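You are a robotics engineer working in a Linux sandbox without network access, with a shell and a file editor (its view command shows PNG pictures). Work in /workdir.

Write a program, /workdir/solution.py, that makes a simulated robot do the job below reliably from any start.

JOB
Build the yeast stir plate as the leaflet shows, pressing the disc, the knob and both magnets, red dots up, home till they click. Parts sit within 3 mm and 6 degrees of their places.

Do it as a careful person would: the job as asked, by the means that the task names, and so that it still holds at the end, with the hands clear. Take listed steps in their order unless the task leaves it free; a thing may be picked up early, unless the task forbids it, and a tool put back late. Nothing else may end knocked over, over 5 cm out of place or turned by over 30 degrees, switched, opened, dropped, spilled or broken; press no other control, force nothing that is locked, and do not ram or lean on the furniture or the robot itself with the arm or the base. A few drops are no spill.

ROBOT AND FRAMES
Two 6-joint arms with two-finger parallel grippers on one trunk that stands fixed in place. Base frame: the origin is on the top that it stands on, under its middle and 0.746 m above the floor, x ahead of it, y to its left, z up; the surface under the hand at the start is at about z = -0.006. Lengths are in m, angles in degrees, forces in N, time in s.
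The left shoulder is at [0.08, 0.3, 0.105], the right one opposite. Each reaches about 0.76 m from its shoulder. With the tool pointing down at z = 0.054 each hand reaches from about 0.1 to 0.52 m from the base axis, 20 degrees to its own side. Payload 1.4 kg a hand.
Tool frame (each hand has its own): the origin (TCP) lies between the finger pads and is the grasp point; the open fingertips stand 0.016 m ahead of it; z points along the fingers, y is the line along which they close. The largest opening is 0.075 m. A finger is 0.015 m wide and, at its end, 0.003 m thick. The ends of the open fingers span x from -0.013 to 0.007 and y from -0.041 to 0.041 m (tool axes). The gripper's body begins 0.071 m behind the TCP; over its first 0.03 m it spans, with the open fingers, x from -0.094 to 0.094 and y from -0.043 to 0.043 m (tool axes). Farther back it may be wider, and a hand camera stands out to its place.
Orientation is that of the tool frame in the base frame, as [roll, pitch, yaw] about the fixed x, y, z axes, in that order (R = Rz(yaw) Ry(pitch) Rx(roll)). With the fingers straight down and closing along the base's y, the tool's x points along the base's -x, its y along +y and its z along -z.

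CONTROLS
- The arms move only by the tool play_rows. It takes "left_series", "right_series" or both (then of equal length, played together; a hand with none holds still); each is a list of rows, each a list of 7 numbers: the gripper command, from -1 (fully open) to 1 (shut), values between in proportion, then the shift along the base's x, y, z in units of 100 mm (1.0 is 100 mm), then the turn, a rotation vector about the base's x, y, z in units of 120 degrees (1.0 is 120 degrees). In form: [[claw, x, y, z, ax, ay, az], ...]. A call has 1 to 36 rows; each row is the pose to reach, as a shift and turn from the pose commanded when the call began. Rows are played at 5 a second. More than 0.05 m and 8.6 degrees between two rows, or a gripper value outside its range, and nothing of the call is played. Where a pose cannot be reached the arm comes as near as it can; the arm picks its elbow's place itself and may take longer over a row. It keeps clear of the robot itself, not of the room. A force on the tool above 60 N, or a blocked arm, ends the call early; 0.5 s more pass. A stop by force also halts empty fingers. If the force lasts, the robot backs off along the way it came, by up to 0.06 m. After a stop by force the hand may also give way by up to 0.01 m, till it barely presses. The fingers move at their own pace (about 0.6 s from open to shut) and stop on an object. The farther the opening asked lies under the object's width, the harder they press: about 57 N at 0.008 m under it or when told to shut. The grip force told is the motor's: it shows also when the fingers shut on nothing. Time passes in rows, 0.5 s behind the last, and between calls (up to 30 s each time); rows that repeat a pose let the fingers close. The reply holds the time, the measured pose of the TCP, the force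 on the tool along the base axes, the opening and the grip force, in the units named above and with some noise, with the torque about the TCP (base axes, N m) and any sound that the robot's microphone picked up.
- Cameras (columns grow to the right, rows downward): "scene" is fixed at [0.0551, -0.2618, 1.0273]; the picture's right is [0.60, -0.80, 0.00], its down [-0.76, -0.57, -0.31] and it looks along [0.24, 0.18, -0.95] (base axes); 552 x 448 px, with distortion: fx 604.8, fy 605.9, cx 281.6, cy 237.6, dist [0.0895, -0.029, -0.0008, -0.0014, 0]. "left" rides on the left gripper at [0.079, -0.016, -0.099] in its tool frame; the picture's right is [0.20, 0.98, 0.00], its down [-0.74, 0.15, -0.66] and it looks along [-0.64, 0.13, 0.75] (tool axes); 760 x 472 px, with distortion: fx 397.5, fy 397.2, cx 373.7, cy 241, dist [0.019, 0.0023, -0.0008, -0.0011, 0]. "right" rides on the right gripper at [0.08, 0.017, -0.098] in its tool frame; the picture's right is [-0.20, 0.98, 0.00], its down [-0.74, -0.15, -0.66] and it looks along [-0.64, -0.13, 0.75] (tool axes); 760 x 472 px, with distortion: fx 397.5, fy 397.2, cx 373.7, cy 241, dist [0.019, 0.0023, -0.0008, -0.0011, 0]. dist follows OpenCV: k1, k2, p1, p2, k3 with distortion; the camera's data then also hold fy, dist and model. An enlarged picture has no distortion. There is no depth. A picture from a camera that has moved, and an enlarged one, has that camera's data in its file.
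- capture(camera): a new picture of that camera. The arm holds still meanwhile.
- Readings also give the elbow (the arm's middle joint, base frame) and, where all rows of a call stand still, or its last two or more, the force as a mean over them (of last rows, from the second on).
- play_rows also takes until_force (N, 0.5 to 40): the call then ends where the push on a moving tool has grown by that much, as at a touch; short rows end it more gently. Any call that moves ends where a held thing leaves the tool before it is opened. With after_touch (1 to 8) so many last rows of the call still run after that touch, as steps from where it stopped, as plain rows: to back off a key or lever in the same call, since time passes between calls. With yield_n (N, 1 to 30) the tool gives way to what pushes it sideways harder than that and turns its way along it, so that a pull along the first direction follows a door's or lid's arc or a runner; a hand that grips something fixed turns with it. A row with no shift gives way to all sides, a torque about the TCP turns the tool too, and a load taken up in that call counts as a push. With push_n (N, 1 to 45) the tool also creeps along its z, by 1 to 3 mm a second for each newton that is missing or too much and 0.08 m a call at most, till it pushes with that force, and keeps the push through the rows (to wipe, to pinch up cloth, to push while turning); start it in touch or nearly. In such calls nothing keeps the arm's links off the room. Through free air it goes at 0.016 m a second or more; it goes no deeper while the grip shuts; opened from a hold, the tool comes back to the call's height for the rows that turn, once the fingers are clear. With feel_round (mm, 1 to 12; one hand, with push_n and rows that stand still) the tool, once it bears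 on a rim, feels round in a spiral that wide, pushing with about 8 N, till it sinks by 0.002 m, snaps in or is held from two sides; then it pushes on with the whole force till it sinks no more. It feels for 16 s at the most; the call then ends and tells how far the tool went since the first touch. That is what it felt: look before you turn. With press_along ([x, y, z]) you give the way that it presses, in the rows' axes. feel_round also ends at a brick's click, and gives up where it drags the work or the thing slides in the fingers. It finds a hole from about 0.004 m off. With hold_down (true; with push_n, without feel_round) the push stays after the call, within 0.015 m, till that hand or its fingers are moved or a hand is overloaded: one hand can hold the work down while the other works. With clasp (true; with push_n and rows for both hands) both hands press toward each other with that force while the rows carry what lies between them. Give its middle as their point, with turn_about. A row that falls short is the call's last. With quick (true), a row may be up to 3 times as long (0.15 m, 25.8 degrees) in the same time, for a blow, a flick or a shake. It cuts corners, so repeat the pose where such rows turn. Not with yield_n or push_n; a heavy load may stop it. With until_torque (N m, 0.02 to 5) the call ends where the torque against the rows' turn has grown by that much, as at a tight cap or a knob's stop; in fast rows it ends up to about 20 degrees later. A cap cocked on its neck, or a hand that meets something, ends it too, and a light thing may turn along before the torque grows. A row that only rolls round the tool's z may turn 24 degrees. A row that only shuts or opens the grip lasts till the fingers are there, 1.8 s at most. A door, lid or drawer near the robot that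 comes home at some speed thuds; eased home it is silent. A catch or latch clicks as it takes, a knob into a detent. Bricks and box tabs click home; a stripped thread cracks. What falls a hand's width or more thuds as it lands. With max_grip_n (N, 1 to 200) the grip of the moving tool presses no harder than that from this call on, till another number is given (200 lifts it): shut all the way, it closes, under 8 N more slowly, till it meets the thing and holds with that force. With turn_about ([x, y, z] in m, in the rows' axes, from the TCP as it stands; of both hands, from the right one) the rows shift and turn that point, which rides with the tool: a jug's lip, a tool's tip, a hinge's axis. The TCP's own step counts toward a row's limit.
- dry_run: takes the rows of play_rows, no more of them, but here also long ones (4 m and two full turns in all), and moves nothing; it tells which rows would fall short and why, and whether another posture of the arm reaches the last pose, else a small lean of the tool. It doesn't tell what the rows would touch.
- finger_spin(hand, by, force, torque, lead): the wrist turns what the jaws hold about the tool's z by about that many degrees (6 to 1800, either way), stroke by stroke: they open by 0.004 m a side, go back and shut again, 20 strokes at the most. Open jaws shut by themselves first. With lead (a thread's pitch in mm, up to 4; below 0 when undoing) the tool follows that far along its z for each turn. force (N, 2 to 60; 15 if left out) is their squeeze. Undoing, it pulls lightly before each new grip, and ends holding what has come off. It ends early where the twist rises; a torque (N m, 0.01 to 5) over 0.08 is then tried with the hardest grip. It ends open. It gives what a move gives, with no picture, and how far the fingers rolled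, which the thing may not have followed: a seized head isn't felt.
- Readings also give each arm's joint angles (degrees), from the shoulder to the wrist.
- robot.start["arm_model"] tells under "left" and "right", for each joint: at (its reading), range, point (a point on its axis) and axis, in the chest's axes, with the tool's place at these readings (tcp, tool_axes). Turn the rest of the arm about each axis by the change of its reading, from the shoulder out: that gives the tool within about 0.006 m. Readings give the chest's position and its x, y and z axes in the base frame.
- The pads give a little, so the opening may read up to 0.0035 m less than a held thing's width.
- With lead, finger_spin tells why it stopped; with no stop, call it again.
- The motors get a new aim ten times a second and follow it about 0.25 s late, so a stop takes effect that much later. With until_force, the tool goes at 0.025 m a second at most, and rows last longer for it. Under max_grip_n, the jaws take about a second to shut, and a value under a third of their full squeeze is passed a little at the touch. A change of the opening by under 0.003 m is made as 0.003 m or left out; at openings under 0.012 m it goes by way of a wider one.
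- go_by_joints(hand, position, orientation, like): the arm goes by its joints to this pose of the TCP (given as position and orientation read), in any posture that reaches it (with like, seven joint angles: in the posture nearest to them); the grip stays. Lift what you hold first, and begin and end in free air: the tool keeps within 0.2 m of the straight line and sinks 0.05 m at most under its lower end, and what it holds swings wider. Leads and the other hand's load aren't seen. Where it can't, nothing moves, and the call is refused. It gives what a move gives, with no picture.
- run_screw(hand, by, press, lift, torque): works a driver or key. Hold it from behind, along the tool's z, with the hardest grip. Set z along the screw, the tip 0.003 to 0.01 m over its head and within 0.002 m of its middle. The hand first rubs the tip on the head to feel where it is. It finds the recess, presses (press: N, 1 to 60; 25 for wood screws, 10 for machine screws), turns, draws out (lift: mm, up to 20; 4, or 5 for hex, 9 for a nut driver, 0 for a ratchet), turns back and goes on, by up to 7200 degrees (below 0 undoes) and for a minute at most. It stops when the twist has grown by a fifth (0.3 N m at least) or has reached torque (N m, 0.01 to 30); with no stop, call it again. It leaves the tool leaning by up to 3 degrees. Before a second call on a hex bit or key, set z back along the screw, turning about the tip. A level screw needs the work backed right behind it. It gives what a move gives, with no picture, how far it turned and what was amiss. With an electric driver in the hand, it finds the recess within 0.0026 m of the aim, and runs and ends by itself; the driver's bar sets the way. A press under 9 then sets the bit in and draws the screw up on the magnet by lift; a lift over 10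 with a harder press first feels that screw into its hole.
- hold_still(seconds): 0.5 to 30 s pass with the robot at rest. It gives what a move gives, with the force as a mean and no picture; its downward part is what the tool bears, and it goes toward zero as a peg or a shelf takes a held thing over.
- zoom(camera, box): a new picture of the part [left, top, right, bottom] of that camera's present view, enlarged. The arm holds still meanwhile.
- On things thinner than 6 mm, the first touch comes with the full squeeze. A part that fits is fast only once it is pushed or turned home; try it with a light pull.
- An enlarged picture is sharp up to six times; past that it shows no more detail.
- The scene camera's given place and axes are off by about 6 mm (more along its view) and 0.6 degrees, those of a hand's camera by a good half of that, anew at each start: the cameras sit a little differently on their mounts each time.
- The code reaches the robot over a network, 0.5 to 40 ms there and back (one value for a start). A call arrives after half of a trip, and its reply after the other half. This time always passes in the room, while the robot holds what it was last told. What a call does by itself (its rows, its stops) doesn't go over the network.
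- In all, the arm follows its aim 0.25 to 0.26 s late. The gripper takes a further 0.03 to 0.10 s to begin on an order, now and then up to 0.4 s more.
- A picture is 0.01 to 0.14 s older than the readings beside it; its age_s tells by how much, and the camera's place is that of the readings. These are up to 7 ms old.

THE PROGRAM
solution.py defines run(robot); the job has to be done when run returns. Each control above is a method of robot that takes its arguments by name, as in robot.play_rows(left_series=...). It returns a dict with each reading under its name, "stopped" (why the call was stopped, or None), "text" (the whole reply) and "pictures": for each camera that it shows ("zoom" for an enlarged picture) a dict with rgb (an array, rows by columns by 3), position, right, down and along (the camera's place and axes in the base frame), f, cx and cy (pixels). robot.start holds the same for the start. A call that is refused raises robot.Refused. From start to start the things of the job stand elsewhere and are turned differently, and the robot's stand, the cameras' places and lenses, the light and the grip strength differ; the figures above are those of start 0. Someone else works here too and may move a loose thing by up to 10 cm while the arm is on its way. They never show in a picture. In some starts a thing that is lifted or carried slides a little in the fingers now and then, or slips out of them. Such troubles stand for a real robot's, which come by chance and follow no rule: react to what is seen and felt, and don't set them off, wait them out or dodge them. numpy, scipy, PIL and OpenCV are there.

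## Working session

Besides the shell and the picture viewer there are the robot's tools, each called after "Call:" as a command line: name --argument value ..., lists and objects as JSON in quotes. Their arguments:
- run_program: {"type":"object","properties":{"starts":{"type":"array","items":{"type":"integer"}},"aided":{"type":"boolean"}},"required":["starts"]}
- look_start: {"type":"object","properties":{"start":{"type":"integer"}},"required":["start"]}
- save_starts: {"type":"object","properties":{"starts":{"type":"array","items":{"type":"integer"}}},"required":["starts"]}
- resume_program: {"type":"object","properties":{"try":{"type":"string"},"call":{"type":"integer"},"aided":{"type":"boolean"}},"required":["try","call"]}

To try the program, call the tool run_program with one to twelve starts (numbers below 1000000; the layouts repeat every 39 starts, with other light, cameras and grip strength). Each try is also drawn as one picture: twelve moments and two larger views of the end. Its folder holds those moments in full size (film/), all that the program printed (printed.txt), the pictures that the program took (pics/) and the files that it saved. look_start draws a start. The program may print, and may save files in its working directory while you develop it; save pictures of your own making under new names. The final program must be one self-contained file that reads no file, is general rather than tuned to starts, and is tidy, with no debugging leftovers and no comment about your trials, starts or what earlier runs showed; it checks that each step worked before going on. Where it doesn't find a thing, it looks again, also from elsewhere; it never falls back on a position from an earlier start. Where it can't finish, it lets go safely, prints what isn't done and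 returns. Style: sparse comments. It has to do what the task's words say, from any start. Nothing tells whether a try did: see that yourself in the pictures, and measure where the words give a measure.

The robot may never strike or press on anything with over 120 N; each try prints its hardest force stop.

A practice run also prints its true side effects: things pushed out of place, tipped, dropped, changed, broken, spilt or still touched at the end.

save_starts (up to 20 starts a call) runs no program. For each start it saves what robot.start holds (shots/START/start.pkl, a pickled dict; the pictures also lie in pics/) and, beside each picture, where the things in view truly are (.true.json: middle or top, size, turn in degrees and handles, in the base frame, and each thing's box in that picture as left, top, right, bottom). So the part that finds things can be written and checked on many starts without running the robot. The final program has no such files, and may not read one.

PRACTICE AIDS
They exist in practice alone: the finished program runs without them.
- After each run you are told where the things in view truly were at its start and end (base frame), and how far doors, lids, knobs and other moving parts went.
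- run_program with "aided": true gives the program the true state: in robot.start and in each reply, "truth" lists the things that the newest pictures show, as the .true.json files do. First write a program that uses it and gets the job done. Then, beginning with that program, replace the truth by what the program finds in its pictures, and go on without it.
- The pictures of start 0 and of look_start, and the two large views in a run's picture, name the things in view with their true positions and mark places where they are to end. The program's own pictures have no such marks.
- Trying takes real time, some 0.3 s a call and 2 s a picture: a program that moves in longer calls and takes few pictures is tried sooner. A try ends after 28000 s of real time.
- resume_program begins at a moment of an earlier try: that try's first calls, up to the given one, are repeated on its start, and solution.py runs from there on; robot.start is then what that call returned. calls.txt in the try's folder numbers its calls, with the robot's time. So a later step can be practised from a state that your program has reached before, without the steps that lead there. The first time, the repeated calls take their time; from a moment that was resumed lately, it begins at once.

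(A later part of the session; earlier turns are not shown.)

```bash
cd /workdir && cat src/h_arm.py src/i_spot.py
```

```text
# -------------------------------------------------------------------- arms

OPEN = 0.075


class Setback(Exception):
    """A step did not go as planned."""


class Replan(Setback):
    """Things stand otherwise than the plan took them to."""


class Arm:
    """One arm. Poses are true ones, as the cameras measure them, unless they are called aims."""

    def __init__(self, bench, hand):
        self.bench, self.world, self.hand = bench, bench.world, hand
        self.aim, self.opening, self.load, self.grip = self.read, OPEN, None, None

    @property
    def read(self):
        return read_pose(self.bench.reply, self.hand)

    @property
    def joints(self):
        return self.world.true_joints(self.hand, self.read)

    @property
    def T(self):
        return chain(self.hand, self.joints)[0]

    @property
    def force(self):
        return np.array(self.bench.reply[self.hand + "_force"])

    @property
    def width(self):
        return self.bench.reply[self.hand + "_grip_width"]

    @property
    def strain(self):
        return norm(gap(self.aim, self.read)[0])

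    def grips(self, width):
        return max(width - 5 * MM, 0.2 * MM) < self.width < width + 3 * MM

    def check_load(self):
        if not self.grips(self.grip.width):
            raise Setback(f"the {self.load.kind} has slipped")

    def motor_angles(self, q):
        return q - self.world.joint_error(self.hand, q - self.world.joint_error(self.hand, q))

    def limited(self, q):
        motors = self.motor_angles(q)
        return q + np.clip(motors, JOINT_LOW + DEG, JOINT_HIGH - DEG) - motors

    def aim_for(self, T):
        return chain(self.hand, self.motor_angles(solve_joints(self.hand, T, stretch=True)))[0]

    def play(self, aims, **options):
        """Plays one row for each aim; returns why it stopped early, if it did."""
        claw = float(np.clip(1 - 2 * self.opening / OPEN, -1, 1))
        for first in range(0, len(aims), 36):
            batch = aims[first:first + 36]
            rows = [[claw, *(shift * 10).tolist(), *(turn / (120 * DEG)).tolist()]
                    for shift, turn in (gap(self.aim, aim) for aim in batch)]
            reply = self.bench.take(self.bench.robot.play_rows(**{self.hand + "_series": rows}, **options))
            self.aim = batch[-1]
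            if reply["stopped"] or "commanded pose is now" in reply["text"]:
                self.aim = self.read
                return reply["stopped"]
        return None

    def slide(self, aim, step=15 * MM, rest=1, **options):
        shift, turn = gap(self.aim, aim)
        count = int(max(norm(shift) / step, norm(turn) / (6 * DEG))) + 1
        return self.play([blend(self.aim, aim, (k + 1) / count) for k in range(count)] + [aim] * rest, **options)

    def rise(self, height, step=15 * MM):
        q = self.limited(solve_joints(self.hand, shifted(self.T, height * EZ), stretch=True))
        self.slide(chain(self.hand, self.motor_angles(q))[0], step)

    def nudge(self, shift, turn=np.zeros(3)):
        if self.slide(pose(self.aim[:3, 3] + shift, rot(turn) @ self.aim[:3, :3]), 2 * MM, rest=0):
            raise Setback("the arm was stopped")

    def settle(self, T, within=0.5 * MM):
        """Goes to a pose close by and nudges the aim till the tool rests there in spite of friction."""
        shift, turn = gap(self.T, T)
        if norm(shift) > 5 * MM or norm(turn) > 2 * DEG:
            self.slide(self.aim_for(shifted(T, MM * EZ)), 8 * MM)
        for _ in range(14):
            shift, turn = gap(self.T, T)
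            if norm(shift * [1, 1, 0.5]) < within and norm(turn) < 0.7 * DEG or self.strain > 12 * MM:
                break
            self.nudge(0.5 * shift, 0.5 * turn)
        if norm(shift) > 3 * MM + 2 * within:
            raise Setback("the hand does not get to its place")

    def relax(self):
        self.slide(self.read, 8 * MM)

    def set_opening(self, opening, **options):
        rows = 2 + int(abs(opening - self.width) / 0.025)
        self.opening = min(opening, OPEN)
        self.play([self.aim] * rows, **options)

    def room(self, q, opening, obstacles, load=None):
        """Least clearance of the arm, and of the balls of its load, from the obstacles and from itself."""
        T = chain(self.hand, q)[0]
        gripper, links = moved_balls(T, hand_balls(self.hand, opening)), link_balls(self.hand, q)
        apart = np.linalg.norm(gripper[-16:, None, :3] - links[:10, :3], axis=2) - gripper[-16:, 3:] - links[:10, 3]
        balls = np.vstack([gripper, links[3:]] + ([] if load is None else [moved_balls(T, load)]))
        return clearance(obstacles, balls, min(float(apart.min()) - 5 * MM, ROOMY))

    def sweep(self, waypoints):
        """Joint angles at short, even steps along the waypoints."""
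        steps = [waypoints[0]]
        for a, b in zip(waypoints, waypoints[1:]):
            poses = [chain(self.hand, a + t * (b - a))[0] for t in np.linspace(0, 1, 5)]
            longest = max(max(norm(s) / 0.016, norm(t) / (3.8 * DEG)) for s, t in map(gap, poses, poses[1:]))
            steps += list(np.linspace(a, b, int(4 * longest) + 2)[1:])
        return steps

    def route(self, T, opening):
        """The lowest way to a pose that clears everything: up, across and down."""
        obstacles = self.bench.obstacles(self, rough=True)
        load = self.load.balls() if self.load else None
        columns = []
        for end in (self.T, T):
            column = [self.limited(solve_joints(self.hand, shifted(end, 0.02 * k * EZ), stretch=True)) for k in range(9)]
            columns.append([(q, self.room(q, opening, obstacles, load)) for q in column])
        wanted = min(8 * MM, *(max(room for _, room in column) - MM for column in columns))
        levels = [[k for k, (_, room) in enumerate(column) if room > wanted] for column in columns]
        best = (-1, None)
        for tuck in (0, 0.35, 0.8):
            for i, j in sorted(itertools.product(*levels), key=lambda pair: sum(pair) + 0.1 * max(pair))[:40:1 + 4 * (tuck > 0)]:
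                a, b = columns[0][i][0], columns[1][j][0]
                drawn_in = [q + tuck * (TUCKED - q) * [0, 1, 1, 1, 1, 0] for q in (a, b)] if tuck else []
                least = ROOMY
                across = self.sweep([a, *drawn_in, b])
                for q in across[2::4] + across[::4] + across[1::2]:
                    least = min(least, self.room(q, opening, obstacles, load))
                    if least < best[0]:
                        break
                if least > best[0]:
                    best = least, [q for q, _ in columns[0][:i + 1]] + drawn_in + [q for q, _ in columns[1][j::-1]]
                if least > wanted:
                    return self.sweep(best[1])
        if best[0] < min(wanted, 0) - 5 * MM:
            raise Setback("no free way for the arm")
        return self.sweep(best[1])

    def travel(self, T, opening=None):
        opening = self.opening if opening is None else min(opening, OPEN)
        steps = self.route(T, max(opening, self.width))
        self.opening = opening
        steps = steps[:2] + steps[2:-2:2] + steps[-2:] + steps[-1:]
        aims = [chain(self.hand, self.motor_angles(q))[0] for q in steps]
        if self.play([blend(self.aim, aims[1], 0.5)] + aims[1:]):
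            raise Setback("the arm was stopped on its way")
        if self.strain > 12 * MM:
            self.aim = self.read

    def park(self):
        """Folds the arm over its foot, turned as far aside as there is room."""
        obstacles = self.bench.obstacles(self, rough=True)
        outward = 1 if self.hand == "left" else -1
        folded = [np.array([outward * angle, *TUCKED[1:]]) for angle in np.radians(np.arange(40, -41, -10))]
        q = max(folded, key=lambda q: self.room(q, OPEN, obstacles))
        if np.abs(q - self.joints).max() > 8 * DEG:
            self.travel(chain(self.hand, q)[0])


TUCKED = np.radians([0, -9, 21, 78, 0, 0])


# ----------------------------------------------------- spotting the things

def stitched(tiles):
    """Joins enlarged pictures of one camera into one."""
    f = float(np.mean([tile["f"] for tile in tiles]))
    spans = np.array([(np.array([(0, 0), tile["rgb"].shape[1::-1]]) - (tile["cx"], tile["cy"])) * f / tile["f"]
                      for tile in tiles])
    origin = spans[:, 0].min(0)
    size = tuple(int(v) for v in spans[:, 1].max(0) - origin)
    total = np.zeros((size[1], size[0], 4), np.float32)
    for tile, span in zip(tiles, spans):
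        k = f / tile["f"]
        weight = np.minimum.outer(*(np.minimum(np.arange(n) + 1, n - np.arange(n)) for n in tile["rgb"].shape[:2]))
        layer = (np.dstack([tile["rgb"], np.ones_like(weight)]) * weight[..., None]).astype(np.float32)
        total += cv2.warpAffine(layer, np.column_stack([k * np.eye(2), span[0] - origin + (k - 1) / 2]), size)
    rgb = total[..., :3] / np.maximum(total[..., 3:], 1e-3)
    return {**tiles[0], "rgb": rgb.round(), "f": f, "cx": -origin[0], "cy": -origin[1]}


def log_colours(rgb):
    """Red and blue against green, and lightness."""
    tone = np.log(rgb.astype(np.float32) + 8)
    return np.stack([tone[..., 0] - tone[..., 1], tone[..., 2] - tone[..., 1], tone.mean(-1)], -1)


def ramp(x, zero, one):
    return np.clip((x - zero) / (one - zero), 0, 1).astype(np.float32)


def sample(image, uv):
    return cv2.remap(image, uv.astype(np.float32), None, cv2.INTER_LINEAR)


def table_grid(step, z):
    x, y = np.meshgrid(np.arange(0.02, 0.9, step), np.arange(-0.7, 0.7, step), indexing="ij")
    return np.stack([x, y, np.full_like(x, z)], -1)


class Palette:
    """What paper and the table's wood look like in one camera."""

    def __init__(self):
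        self.paper, self.wood, self.paper_seen = np.array([0.06, -0.11]), None, 2000

    def learn(self, view, mask, leaflet, table):
        colours = log_colours(view.rgb)
        printed = 1 - open_mask(view, [leaflet])
        paper = colours[cv2.erode(mask & printed, np.ones((25, 25))) > 0]
        if len(paper) > self.paper_seen:
            self.paper_seen = len(paper)
            self.paper = np.median(paper[paper[:, 2] >= np.median(paper[:, 2]), :2], axis=0)
        points = table_grid(0.01, table)[5:50, 25:-25]
        uv = view.project(points)
        bare = (sample(mask & (1 - printed), uv) > 0) & ((points - view.T[:3, 3]) @ view.T[:3, 2] > 0.05)
        if bare.sum() > 150:
            wood = sample(colours, uv)[bare]
            warmth = wood[:, 0] - wood[:, 1]
            self.wood = np.median(wood[warmth >= np.percentile(warmth, 35)], axis=0)

    def cues(self, view):
        """How much each pixel looks like each of the kit's colours, from 0 to 1."""
        colours = log_colours(cv2.GaussianBlur(view.rgb, (0, 0), 1))
        wood = np.array([*(self.paper + [0.22, -0.35]), np.median(colours[..., 2])]) if self.wood is None else self.wood
        tint, wood_tint = colours[..., :2] - self.paper.astype(np.float32), wood[:2] - self.paper
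        red, blue, light = tint[..., 0], tint[..., 1], colours[..., 2] - wood[2]
        green = ramp(red, -0.03, -0.15) * ramp(blue, -0.1, -0.22)
        grey = ramp(tint @ wood_tint / max(wood_tint @ wood_tint, 0.03), 0.72, 0.42) * (1 - green)
        return {"green": green, "grey": grey, "slate": grey * ramp(light, 0.5, 0.3), "white": grey * ramp(light, -0.1, 0.2),
                "black": ramp(light, -0.25, -0.55) * (1 - green), "red": ramp(red + 0.4 * blue, 0.4, 0.6),
                "orange": ramp(red - wood_tint[0], 0.08, 0.18) * ramp(red - blue, 0.55, 0.75),
                "redness": red + 0.4 * blue}


def blobs(view, cue, mask, z, core, ring, fill=1.0, most=3):
    """Places at the height z where a colour fills a disc and keeps out of a ring round it; radii in mm."""
    step = np.clip(core / 5, 2, 8)
    points = table_grid(step * MM, z)
    uv, rays = view.project(points), points - view.T[:3, 3]
    valid = sample(mask, uv) * (rays @ view.T[:3, 2] > 0.05) * (unit(rays)[..., 2] < -0.2).astype(np.float32)
    shown = sample(cv2.blur(cue, (3, 3)), uv) * valid
    reach = int(ring[1] / step) + 1
    radius = step * np.hypot(*np.mgrid[-reach:reach + 1, -reach:reach + 1])
    disc, band = (kernel / kernel.sum() for kernel in (radius <= core, (radius >= ring[0]) & (radius <= ring[1])))
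    inside = cv2.filter2D(shown, -1, disc) / np.maximum(cv2.filter2D(valid, -1, disc), 0.7) / fill
    around = cv2.filter2D(1.5 * shown / fill + 0.5 * (1 - valid), -1, band)
    score = cv2.GaussianBlur(inside - around, (0, 0), 0.4 * core / step)
    found = []
    while len(found) < most and score.max() > 0.15:
        peak = np.unravel_index(score.argmax(), score.shape)
        found.append((float(score[peak]), points[peak]))
        score[np.linalg.norm(points - points[peak], axis=2) < ring[0] * MM] = 0
    return found


def sight(view, shape, guess, scale, spread, blockers, radius=None, turns=None):
    """Searches round a guessed pose with that covariance and fits the shape there."""
    ray = guess[:3, 3] - view.T[:3, 3]
    across = unit(np.cross(ray, view.T[:3, 1]))
    axes = np.column_stack([across, np.cross(unit(ray), across), unit(ray)])
    doubts = np.sqrt(np.diag(axes.T @ spread[:3, :3] @ axes))
    size = np.ptp(shape.corners, axis=0).max()
    radius = radius or float(np.clip(3 * doubts[:2].max(), 5 * MM, 60 * MM))
    grid = max(radius / 9, 1.5 * MM, size / 40 if turns is not None else 0)
    depth_step = 2.5 * norm(ray) * grid / size
    depths = min(int(2 * min(doubts[2], np.sqrt(spread[2, 2]) / max(-axes[2, 2], 0.3)) / depth_step + 0.5), 3)
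    shifts = level_shifts(radius, grid, np.arange(-depths, depths + 1) * depth_step) @ axes.T
    if turns is None:
        turn_step = 3 * grid / size
        count = min(int(2.5 * np.sqrt(spread[5, 5]) / turn_step + 0.5), 5)
        turns = np.arange(-count, count + 1) * turn_step
    poses = [pose(guess[:3, 3], rot(EZ * turn) @ guess[:3, :3]) for turn in turns]
    stiffness = leeway(1000, 180)
    stiffness[:6, :6] += np.linalg.inv(spread) / 2
    best = Fit(guess, scale)
    for k, start in enumerate([guess] + search_shape(view, shape, poses, scale, shifts, grid, blockers)):
        reaches = (1.5 * grid / MM, grid / MM, 1.5, 1) if grid > 2 * MM else (2.5, 1.5, 1)
        fit = fit_shape([view], shape, start, scale, stiffness, blockers, reaches, guess)
        if fit.score > best.score + 0.015 * (k > 0) and fit.count > 0.7 * best.count:
            best = fit
    return best


def painted_share(view, cue, shape, fit, blockers):
    """How much of the shape's paint, where it is in sight, has that colour."""
    points = shape.paint[~hidden(shape.solids, shape.paint, apply(inv(fit.T), view.T[:3, 3]) / fit.scale)]
    points = apply(fit.T, points * fit.scale)
    uv = view.project(points)
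    uv = uv[view.inside(uv) & ~hidden(list(blockers), points, view.T[:3, 3])]
    return float(sample(cue, uv[None]).mean()) if len(uv) > 2 else 0.0


def magnet_looks(view, T, scale, uv):
    """For each pixel, whether a magnet there mirrors the room (not the table) and whether it shows its dot."""
    back = inv(T)
    eye, up = apply(back, view.T[:3, 3]) / scale, back[:3, 2]
    rays = unit(view.local_rays(uv) @ (back @ view.T)[:3, :3].T)
    a, b = (rays[..., :2] ** 2).sum(-1) + 1e-12, rays[..., :2] @ eye[:2]
    root = b * b - a * (eye[:2] @ eye[:2] - MAGNET_RADIUS ** 2)
    hit = eye + rays * ((-b - np.sqrt(np.maximum(root, 0))) / a)[..., None]
    normal = unit(hit * [1, 1, 0])
    mirrored = (rays - 2 * (rays * normal).sum(-1, keepdims=True) * normal) @ up
    grey = (root > 0) * (np.abs(hit[..., 2] - MAGNET_HEIGHT / 2) < 7.2 * MM) * np.maximum(ramp(mirrored, -0.15, 0.15), 0.3)
    end = MAGNET_HEIGHT * (eye[2] > 0)
    on_end = np.linalg.norm(eye[:2] + rays[..., :2] * ((end - eye[2]) / (rays[..., 2:] + 1e-12)), axis=-1)
    dot = (on_end < DOT_RADIUS) & (eye[2] > MAGNET_HEIGHT)
    if abs(up[2]) > 0.7:
        grey = np.maximum(grey, (on_end < MAGNET_RADIUS) & ~dot)
    return np.stack([grey, dot], -1).astype(np.float32)


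def match_magnet(view, cues, mask, poses, scale, radius, weights=(1, 2)):
    """Matches each pose near its place; returns scores, and the rays to where the magnet's middle is seen."""
    middles = [apply(T, EZ * scale * MAGNET_HEIGHT / 2) for T in poses]
    cell = max(radius / 50, 0.25 * MM)
    pitch = view.focal[0] * cell / ((middles[0] - view.T[:3, 3]) @ view.T[:3, 2])
    inner, outer = int(13 * MM / cell), int((13 * MM + radius) / cell)
    centre = view.project(middles[0])
    patch, area = (pitch * np.mgrid[-n:n + 1, -n:n + 1][::-1].transpose(1, 2, 0) for n in (inner, outer))
    valid = sample(mask, centre + area).astype(np.float32)
    redness = sample(cues["redness"], centre + area) * valid
    peak = max(float(cv2.blur(redness, (5, 5)).max()), 0.55)
    level = (peak + min(float(np.percentile(redness, 85)), peak - 0.2)) / 2
    red = ramp(redness, level - 0.06, level + 0.06)
    seen = np.dstack([sample(cues["grey"], centre + area) * (1 - red), red])
    weight = valid[..., None] * np.float32(weights)
    window = np.dstack([np.linalg.norm(patch, axis=2) <= pitch * inner] * 2).astype(np.float32)
    present = cv2.matchTemplate(seen * seen * weight, window, cv2.TM_CCORR)
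    results = []
    for T, middle in zip(poses, middles):
        looks = cv2.GaussianBlur(magnet_looks(view, T, scale, view.project(middle) + patch), (0, 0), 0.8)
        shared = cv2.matchTemplate(seen * weight, looks, cv2.TM_CCORR)
        expected = cv2.matchTemplate(weight, looks * looks, cv2.TM_CCORR)
        score = cv2.GaussianBlur(2 * shared / (expected + present + 6 * (MM / cell) ** 2), (0, 0), 0.7)
        _, top, _, (u, v) = cv2.minMaxLoc(score)
        near = np.maximum(score - 0.97 * top, 0) * (np.hypot(*(np.indices(score.shape) - np.array([v, u])[:, None, None])) < 6)
        v, u = ndimage.center_of_mass(near) if near.sum() > 0 else (v, u)
        uv = centre + pitch * (np.array([u, v]) - outer + inner)
        results.append((top, unit(view.T[:3, :3] @ view.local_rays(uv))))
    return results
```

```bash
cd /workdir && cat src/j_bench.py
```

```text
# --------------------------------------------------------------- the bench

SHAPES = {"case": case_shape(), "top": top_shape(), "fan": fan_shape(), "block": block_shape(), "board": board_shape(),
          "disc": disc_shape(), "knob": knob_shape(), "magnet": magnet_shape()}

# colour and its height, radii of the coloured core and of a ring without it, share filled, turns to try, least score
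Signs = namedtuple("Signs", "cue height core ring fill turns score")
SIGNS = {"case": Signs("slate", 25, 50, (125, 150), 1, range(0, 360, 6), 0.58),
         "top": Signs("white", 10, 45, (100, 120), 1, range(0, 90, 6), 0.6),
         "fan": Signs("black", 12, 22, (52, 66), 1, range(0, 90, 10), 0.62),
         "block": Signs("green", 28, 22, (45, 60), 0.12, range(0, 180, 10), 0.55),
         "board": Signs("green", 3, 16, (40, 50), 0.7, range(0, 360, 10), 0.55),
         "disc": Signs("orange", 10, 16, (34, 44), 1, range(0, 180, 20), 0.65),
         "knob": Signs("red", 19, 6, (14, 22), 1, range(1), 0.66),
         "magnet": Signs("red", 8, 5, (14, 22), 0.7, range(0, 360, 10), 0.55)}

UPRIGHT = np.eye(4)
LYING = pose(EZ * MAGNET_RADIUS) @ spin(np.pi / 2, EX) @ pose(-EZ * MAGNET_HEIGHT / 2)
HEADLONG = pose(EZ * MAGNET_HEIGHT) @ spin(np.pi, EX)
IN_BLOCK = pose(EZ * 6 * MM)


def resized(T, scale):
    return pose(T[:3, 3] * scale, T[:3, :3])


class Thing:
    """Something of the kit: on a spot of the table, or carried by another thing or by an arm."""

    def __init__(self, world, kind):
        self.world, self.kind, self.shape = world, kind, SHAPES[kind]
        self.spot, self.rest = None, UPRIGHT
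        self.carrier, self.offset = None, None
        self.missing, self.dot_seen, self.clicked, self.fitted = True, False, False, False

    @property
    def T(self):
        if self.holder:
            return self.holder.T @ self.offset
        if self.carrier:
            return self.carrier.T @ resized(self.offset, self.world.scale)
        return self.world.resting(*self.world.x[self.spot], self.rest)

    @property
    def holder(self):
        return self.carrier if isinstance(self.carrier, Arm) else None

    @property
    def root(self):
        return self.carrier.root if isinstance(self.carrier, Thing) else self

    @property
    def on_table(self):
        return self.root.spot is not None

    def stand(self, T, rest=UPRIGHT, shift=50, turn=30):
        flat = T @ inv(resized(rest, self.world.scale))
        self.spot, self.rest = self.world.new_spot(*flat[:2, 3], yaw_of(flat), shift, turn), rest
        self.carrier, self.missing = None, False

    def ride(self, carrier, offset):
        self.spot, self.carrier, self.offset, self.missing = None, carrier, offset, False

    def lose(self):
        self.spot, self.carrier, self.missing, self.clicked = None, None, True, False

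    def corners(self, T=None):
        return apply(self.T if T is None else T, self.shape.corners * self.world.scale)

    def middle(self):
        return apply(self.T, (self.shape.corners.max(0) + self.shape.corners.min(0)) * self.world.scale / 2)

    def balls(self, T=None):
        """Balls along its edges, in its carrier's frame or at the given pose."""
        edges = self.shape.samples[::1 + len(self.shape.samples) // 300, :3]
        points = np.vstack([edges, self.shape.corners[ConvexHull(self.shape.corners).vertices]]) * self.world.scale
        return np.column_stack([apply(self.offset if T is None else T, points), np.full(len(points), MM)])


class Bench:
    """The robot, its cameras, and what they have shown of the table."""

    def __init__(self, robot):
        self.robot, self.reply, self.clicks = robot, robot.start, 0
        self.world = World(robot.start)
        self.arms = [Arm(self, hand) for hand in HANDS]
        self.things = [Thing(self.world, kind) for kind in (*SHAPES, "magnet")]
        self.case, self.top, self.fan, self.block, self.board, self.disc, self.knob, *self.magnets = self.things
        self.board.ride(self.block, IN_BLOCK)
        self.no_magnets, self.leaflet = [], None
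        self.stand = stand_obstacles()
        self.palettes = {source: Palette() for source in ("scene", *HANDS)}
        self.lenses = {source: View(robot.start["pictures"][source]) for source in self.palettes}

    def take(self, reply):
        self.reply = {**self.reply, **reply}
        self.clicks += bool(re.search("heard.*(click|snap)", reply["text"]))
        dbg_reply(reply)  #D
        return reply

    def riders(self, thing):
        """The things that sit on this one, with their poses in its frame."""
        direct = [(other, other.offset) for other in self.things if other.carrier is thing]
        return direct + [(upper, T @ offset) for other, T in direct for upper, offset in self.riders(other)]

    def body(self, thing):
        return thing.shape.joined([(other.shape, T) for other, T in self.riders(thing)])

    def obstacles(self, arm=None, rough=False, without=()):
        x, y, yaw, width = self.leaflet
        wall = apply(flat_pose(x, y, 0, yaw), box_corners(-0.6, 0.6, width * LEAFLET_DEPTH, 1, -1, 1))
        found = self.stand + [Obstacle(leaflet_corners(*self.leaflet), 12 * MM), Obstacle(wall, 15 * MM)]
        for thing in self.things:
            if thing.on_table and thing not in without:
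                solids = None if rough else moved_solids(thing.T, thing.shape.solids, self.world.scale)
                found.append(Obstacle(thing.corners(), 4 * MM if rough else MM, solids))
        if rough:
            found.append(Obstacle(box_corners(-2, 2, -2, 2, -1, self.world.table), 20 * MM))
            for other in self.arms:
                if other is not arm:
                    found += [Obstacle(hull, 5 * MM) for hull in arm_hulls(other.hand, other.joints, other.width)]
        return found

    # pictures

    def view(self, source, picture):
        """A picture with the hulls of the robot and a mask of the pixels that they leave free."""
        view = self.world.view(source, picture)
        view.hulls = []
        for arm in self.arms:
            view.hulls += hand_hulls(arm.T, arm.width) if arm.hand == source else arm_hulls(arm.hand, arm.joints, arm.width)
        view.mask = open_mask(view, view.hulls)
        view.robot = [hull_planes(hull, 0.5 * MM) for hull in view.hulls]
        view.cues = None
        return view

    def cues(self, view):
        view.cues = view.cues or self.palettes[view.source].cues(view)
        return view.cues

    def overview(self, source):
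        return self.view(source, self.take(self.robot.capture(camera=source))["pictures"][source])

    def close_up(self, arm, points, border=6 * MM):
        lens = self.lenses[arm.hand]
        lens.T = arm.T @ self.world.mount(arm.hand)
        uv = lens.project((points[:, None] + box_corners(-1, 1, -1, 1, 0, 0)[::2] * border).reshape(-1, 3))
        uv = np.clip(uv, 0, lens.size)
        half = lens.size / 2 * np.clip((np.ptp(uv, axis=0) / lens.size).max(), 1 / 5, 0.95)
        middle = np.clip((uv.min(0) + uv.max(0)) / 2, half, lens.size - half)
        box = [*(middle - half).tolist(), *(middle + half).tolist()]
        return self.view(arm.hand, self.take(self.robot.zoom(camera=arm.hand, box=box))["pictures"]["zoom"])

    def mosaic(self):
        w, h = self.lenses["scene"].size.tolist()
        boxes = [[w * u, h * v, w * (u + 0.35), h * (v + 0.35)] for v in (0, 0.325, 0.65) for u in (0, 0.325, 0.65)]
        return self.view("scene", stitched([self.robot.zoom(camera="scene", box=box)["pictures"]["zoom"] for box in boxes]))

    def others(self, thing):
        own = [thing] + [other for other, _ in self.riders(thing)]
        return [other for other in self.things
                if other not in own and not other.root.missing and (other.on_table or other.root.carrier)]

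    def blockers(self, view, thing):
        solids = view.robot + [hull_planes(leaflet_corners(*self.leaflet))]
        for other in self.others(thing):
            solids += moved_solids(other.T, other.shape.solids, self.world.scale)
        return solids

    def bare_mask(self, view, thing):
        """Pixels that show the table, unless this thing is there."""
        hulls = [leaflet_corners(*self.leaflet)] + [foot.corners for foot in self.stand if foot.corners[:, 2].max() < 0.2]
        x, y, yaw, _ = self.leaflet
        points = view.on_plane(np.indices(view.mask.shape)[::-1].transpose(1, 2, 0)[::4, ::4], self.world.table)
        sideways, back, _ = apply(inv(flat_pose(x, y, 0, yaw)), points).transpose(2, 0, 1)
        in_front = cv2.resize(((np.abs(sideways) < 0.66) & (back < 0.07)).astype(np.uint8), view.mask.shape[::-1])
        return view.mask & in_front & open_mask(view, hulls + [other.corners() for other in self.others(thing)])

    # getting to know the cameras

    def learn_leaflet(self, view):
        place, score = find_leaflet(view, view.mask, self.world.table)
        dbg("leaflet", place, score)  #D
        if score > 0.5:
            self.leaflet = place

    def learn_colours(self, view):
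        self.palettes[view.source].learn(view, view.mask, leaflet_corners(*self.leaflet), self.world.table)

    def learn_mount(self, arm, view):
        """Finds out from the fingers in its picture how a hand's camera sits."""
        fingers, tool = finger_shape(arm.width / 2 / MM), arm.T
        shifts = level_shifts(10 * MM, MM, np.arange(-6, 7, 3) * MM) @ view.T[:3, :3].T
        fits = [fit_shape([view], fingers, T, 1, leeway(3, 0.35), anchor=tool)
                for T in [tool] + search_shape(view, fingers, [tool], 1, shifts, MM)]
        best = max(fits, key=lambda fit: fit.score)
        dbg("fingers", arm.hand, best.score, (inv(tool) @ best.T)[:3, 3] / MM)  #D
        if best.score > 0.65:
            self.note(view, best)
        return best.score > 0.65

    def note(self, view, fit, thing=None):
        self.world.note(view, fit, *((thing.spot, thing.rest) if thing else ()))
        self.world.solve()
        before, view.T = view.T, self.world.camera(view.source, view.given)
        change = view.T @ inv(before)
        view.robot = moved_solids(change, view.robot)
        return view.T @ resized(inv(before) @ fit.T, self.world.scale / fit.scale)

    # finding things

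    def share_in_sight(self, view, thing, T=None):
        T, shape = thing.T if T is None else T, thing.shape
        if view.focal[0] * MM < 0.6 * norm(T[:3, 3] - view.T[:3, 3]):
            return 0.0
        points = apply(T, np.vstack([shape.samples[::3, :3], shape.corners[::3]]) * self.world.scale)
        seen = view.inside(view.project(points), 4) & ((points - view.T[:3, 3]) @ view.T[:3, 2] > 0.03)
        return float((seen & ~hidden(self.blockers(view, thing), points, view.T[:3, 3])).mean())

    def convincing(self, view, thing, fit, blockers, count):
        signs = SIGNS[thing.kind]
        paint = painted_share(view, self.cues(view)[signs.cue], self.body(thing), fit, blockers)
        dbg_fit(self, view, thing, fit, blockers, paint)  #D
        needed = signs.score if paint > 0.35 else signs.score + (0.2 if thing.missing else 0.12)
        return fit.score > needed and fit.count > count * len(thing.shape.samples)

    def confirm(self, view, thing):
        """Looks for a thing of the table where it should be; returns its pose as this view shows it, or None."""
        spread = self.world.expected_spread(view, thing.spot, thing.rest)
        if thing.kind == "magnet":
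            radius = float(np.clip(3 * np.sqrt(spread[0, 0] + spread[1, 1]), 8 * MM, 30 * MM))
            return self.sight_magnet(view, thing, thing.middle(), radius)
        blockers = self.blockers(view, thing)
        fit = sight(view, self.body(thing), thing.T, self.world.scale, spread, blockers)
        if not self.convincing(view, thing, fit, blockers, 0.1):
            return None
        misfit = np.concatenate(gap(thing.T, fit.T))
        if misfit @ np.linalg.solve(spread + np.linalg.inv(leeway(1, 1))[:6, :6], misfit) > 30:
            dbg("  shifted", thing.kind, misfit[:3] / MM, misfit[3:] / DEG)  #D
            thing.stand(fit.T)
        return self.accept(view, thing, fit)

    def accept(self, view, thing, fit):
        thing.missing = False
        return self.note(view, fit, thing)

    def sight_magnet(self, view, magnet, middle, radius, least=0.55):
        """Tries all the ways in which a magnet can rest near that place."""
        world, known = self.world, not magnet.missing
        rests = [(LYING, yaw) for yaw in np.radians(np.arange(0, 360, 10))]
        rests += [(rest, world.x[magnet.spot][2] if known else 0) for rest in (UPRIGHT, HEADLONG)]
        poses = [world.resting(*middle[:2], yaw, rest) for rest, yaw in rests]
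        scores, rays = map(np.array, zip(*match_magnet(view, self.cues(view), self.bare_mask(view, magnet), poses,
                                                       world.scale, radius)))
        scores[-1] -= 0.1
        if known:
            scores += [0.03 * T[:3, 2] @ magnet.T[:3, 2] for T in poses]

        def by_colour(k):
            centre = apply(poses[k], EZ * world.scale * MAGNET_HEIGHT / 2)
            information = leeway(1000, 8 if k < 36 else 100)
            information[:3, :3] += (np.eye(3) - np.outer(rays[k], rays[k])) / (0.7 * MM) ** 2
            place = view.T[:3, 3] + rays[k] * (centre[2] - view.T[2, 3]) / rays[k][2]
            return Fit(shifted(poses[k], place - centre), world.scale, information=information)

        k, lying = int(scores.argmax()), int(scores[:36].argmax())
        fit = by_colour(k)
        dbg_magnet(self, view, middle, scores, k, poses[k], rays[k])  #D
        if view.focal[0] * MM > 3.5 * norm(middle - view.T[:3, 3]):
            outlines = [(self.outline_magnet(view, magnet, by_colour(j).T, rays[j]), j)
                        for j in (lying, (lying + 18) % 36, 36, 37) if scores[j] > max(scores[k] - 0.2, 0.35)]
            fit, k = max([pair for pair in outlines if pair[0].score > 0.72], default=(fit, k),
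                         key=lambda pair: pair[0].score + scores[pair[1]] / 2)
        if scores[k] < least and not fit.score:
            return None
        if not known or fit.T[:3, 2] @ magnet.T[:3, 2] < 0.9 or norm(gap(fit.T, magnet.T)[0]) > 7 * MM:
            magnet.stand(fit.T, rests[k][0])
            magnet.dot_seen = False
        magnet.dot_seen |= fit.score > 0 and self.shows_dot(view, fit.T)
        return self.accept(view, magnet, fit)

    def outline_magnet(self, view, magnet, T, ray):
        """Refines a magnet's pose by its edges, which also tell its distance."""
        turns = (0, -9, 9) if abs(T[2, 2]) < 0.5 else (0,)
        stiffness = leeway(1, np.array([0.7, 0.7, 1 + turns[-1]]))
        stiffness[:3, :3] = np.linalg.inv(np.eye(3) * (2 * MM) ** 2 + np.outer(ray, ray) * (3 * MM / ray[2]) ** 2)
        pivot, blockers = pose(apply(T, 10 * MM * EZ)), self.blockers(view, magnet)
        fit = max((fit_shape([view], magnet.shape, pivot @ spin(turn * DEG) @ inv(pivot) @ T, self.world.scale, stiffness,
                             blockers, (2, 1, 0.5)) for turn in turns), key=lambda f: f.score)
        dbg_fit(self, view, magnet, fit, blockers, gap(T, fit.T)[0] / MM, gap(T, fit.T)[1] / DEG)  #D
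        return fit

    def shows_dot(self, view, T):
        dot = apply(T, SHAPES["magnet"].paint * self.world.scale)
        facing = unit(view.T[:3, 3] - dot[0]) @ T[:3, 2]
        return bool(facing > 0.15 and sample(self.cues(view)["redness"], view.project(dot)[None]).mean() > 0.4)

    def discover(self, view, thing):
        """Looks for a thing all over the picture."""
        world, cues, mask = self.world, self.cues(view), self.bare_mask(view, thing)
        if thing.kind == "magnet":
            glint = np.maximum(cues["grey"], cues["red"])
            for score, place in blobs(view, glint, mask, world.table + 8 * MM, 5, (14, 22), 0.7, 6):
                a = np.arange(0, 2 * np.pi, 0.2)
                around = place + 17 * MM * np.c_[np.cos(a), np.sin(a)] @ view.T[:3, :2].T
                alone = sample(np.maximum(glint, cues["green"]), view.project(around)[None]).mean() < 0.2
                tried = any(norm(place - other) < 20 * MM for other in self.no_magnets)
                if score > 0.5 and alone and not tried and self.sight_magnet(view, thing, place, 8 * MM, 0.62) is not None:
                    return
            return
        signs, shape, blockers = SIGNS[thing.kind], self.body(thing), self.blockers(view, thing)
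        centre = (shape.corners.max(0) + shape.corners.min(0)) * [0.5, 0.5, 0]
        for _, place in blobs(view, cues[signs.cue], mask, world.table + signs.height * MM, *signs[2:5]):
            trial = copy.copy(world)
            spread = trial.expected_spread(view, trial.new_spot(*place[:2], 0, 50, 360), UPRIGHT)
            fit = sight(view, shape, flat_pose(*place[:2], world.table, 0), world.scale, spread, blockers,
                        (signs.core / 2 + 10) * MM + norm(centre) / 2, np.radians(signs.turns))
            if self.convincing(view, thing, fit, blockers, 0.2) and self.share_in_sight(view, thing, fit.T) > 0.6:
                thing.stand(fit.T)
                self.accept(view, thing, fit)
                return

    def loose(self):
        return [thing for thing in self.things if not thing.carrier and thing is not self.board]

    def register(self, view):
        """Brings all that a wide picture shows into the books."""
        dbg("register", view.source)  #D
        self.learn_colours(view)
        for thing in self.loose():
            if thing.spot is not None and not thing.missing:
                share = self.share_in_sight(view, thing)
                if share > (0.95 if thing.kind == "magnet" else 0.55) and self.confirm(view, thing) is None and share > 0.9:
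                    thing.missing = True
        for thing in self.loose():
            if thing.missing:
                self.discover(view, thing)
        dbg_state(self)  #D
```

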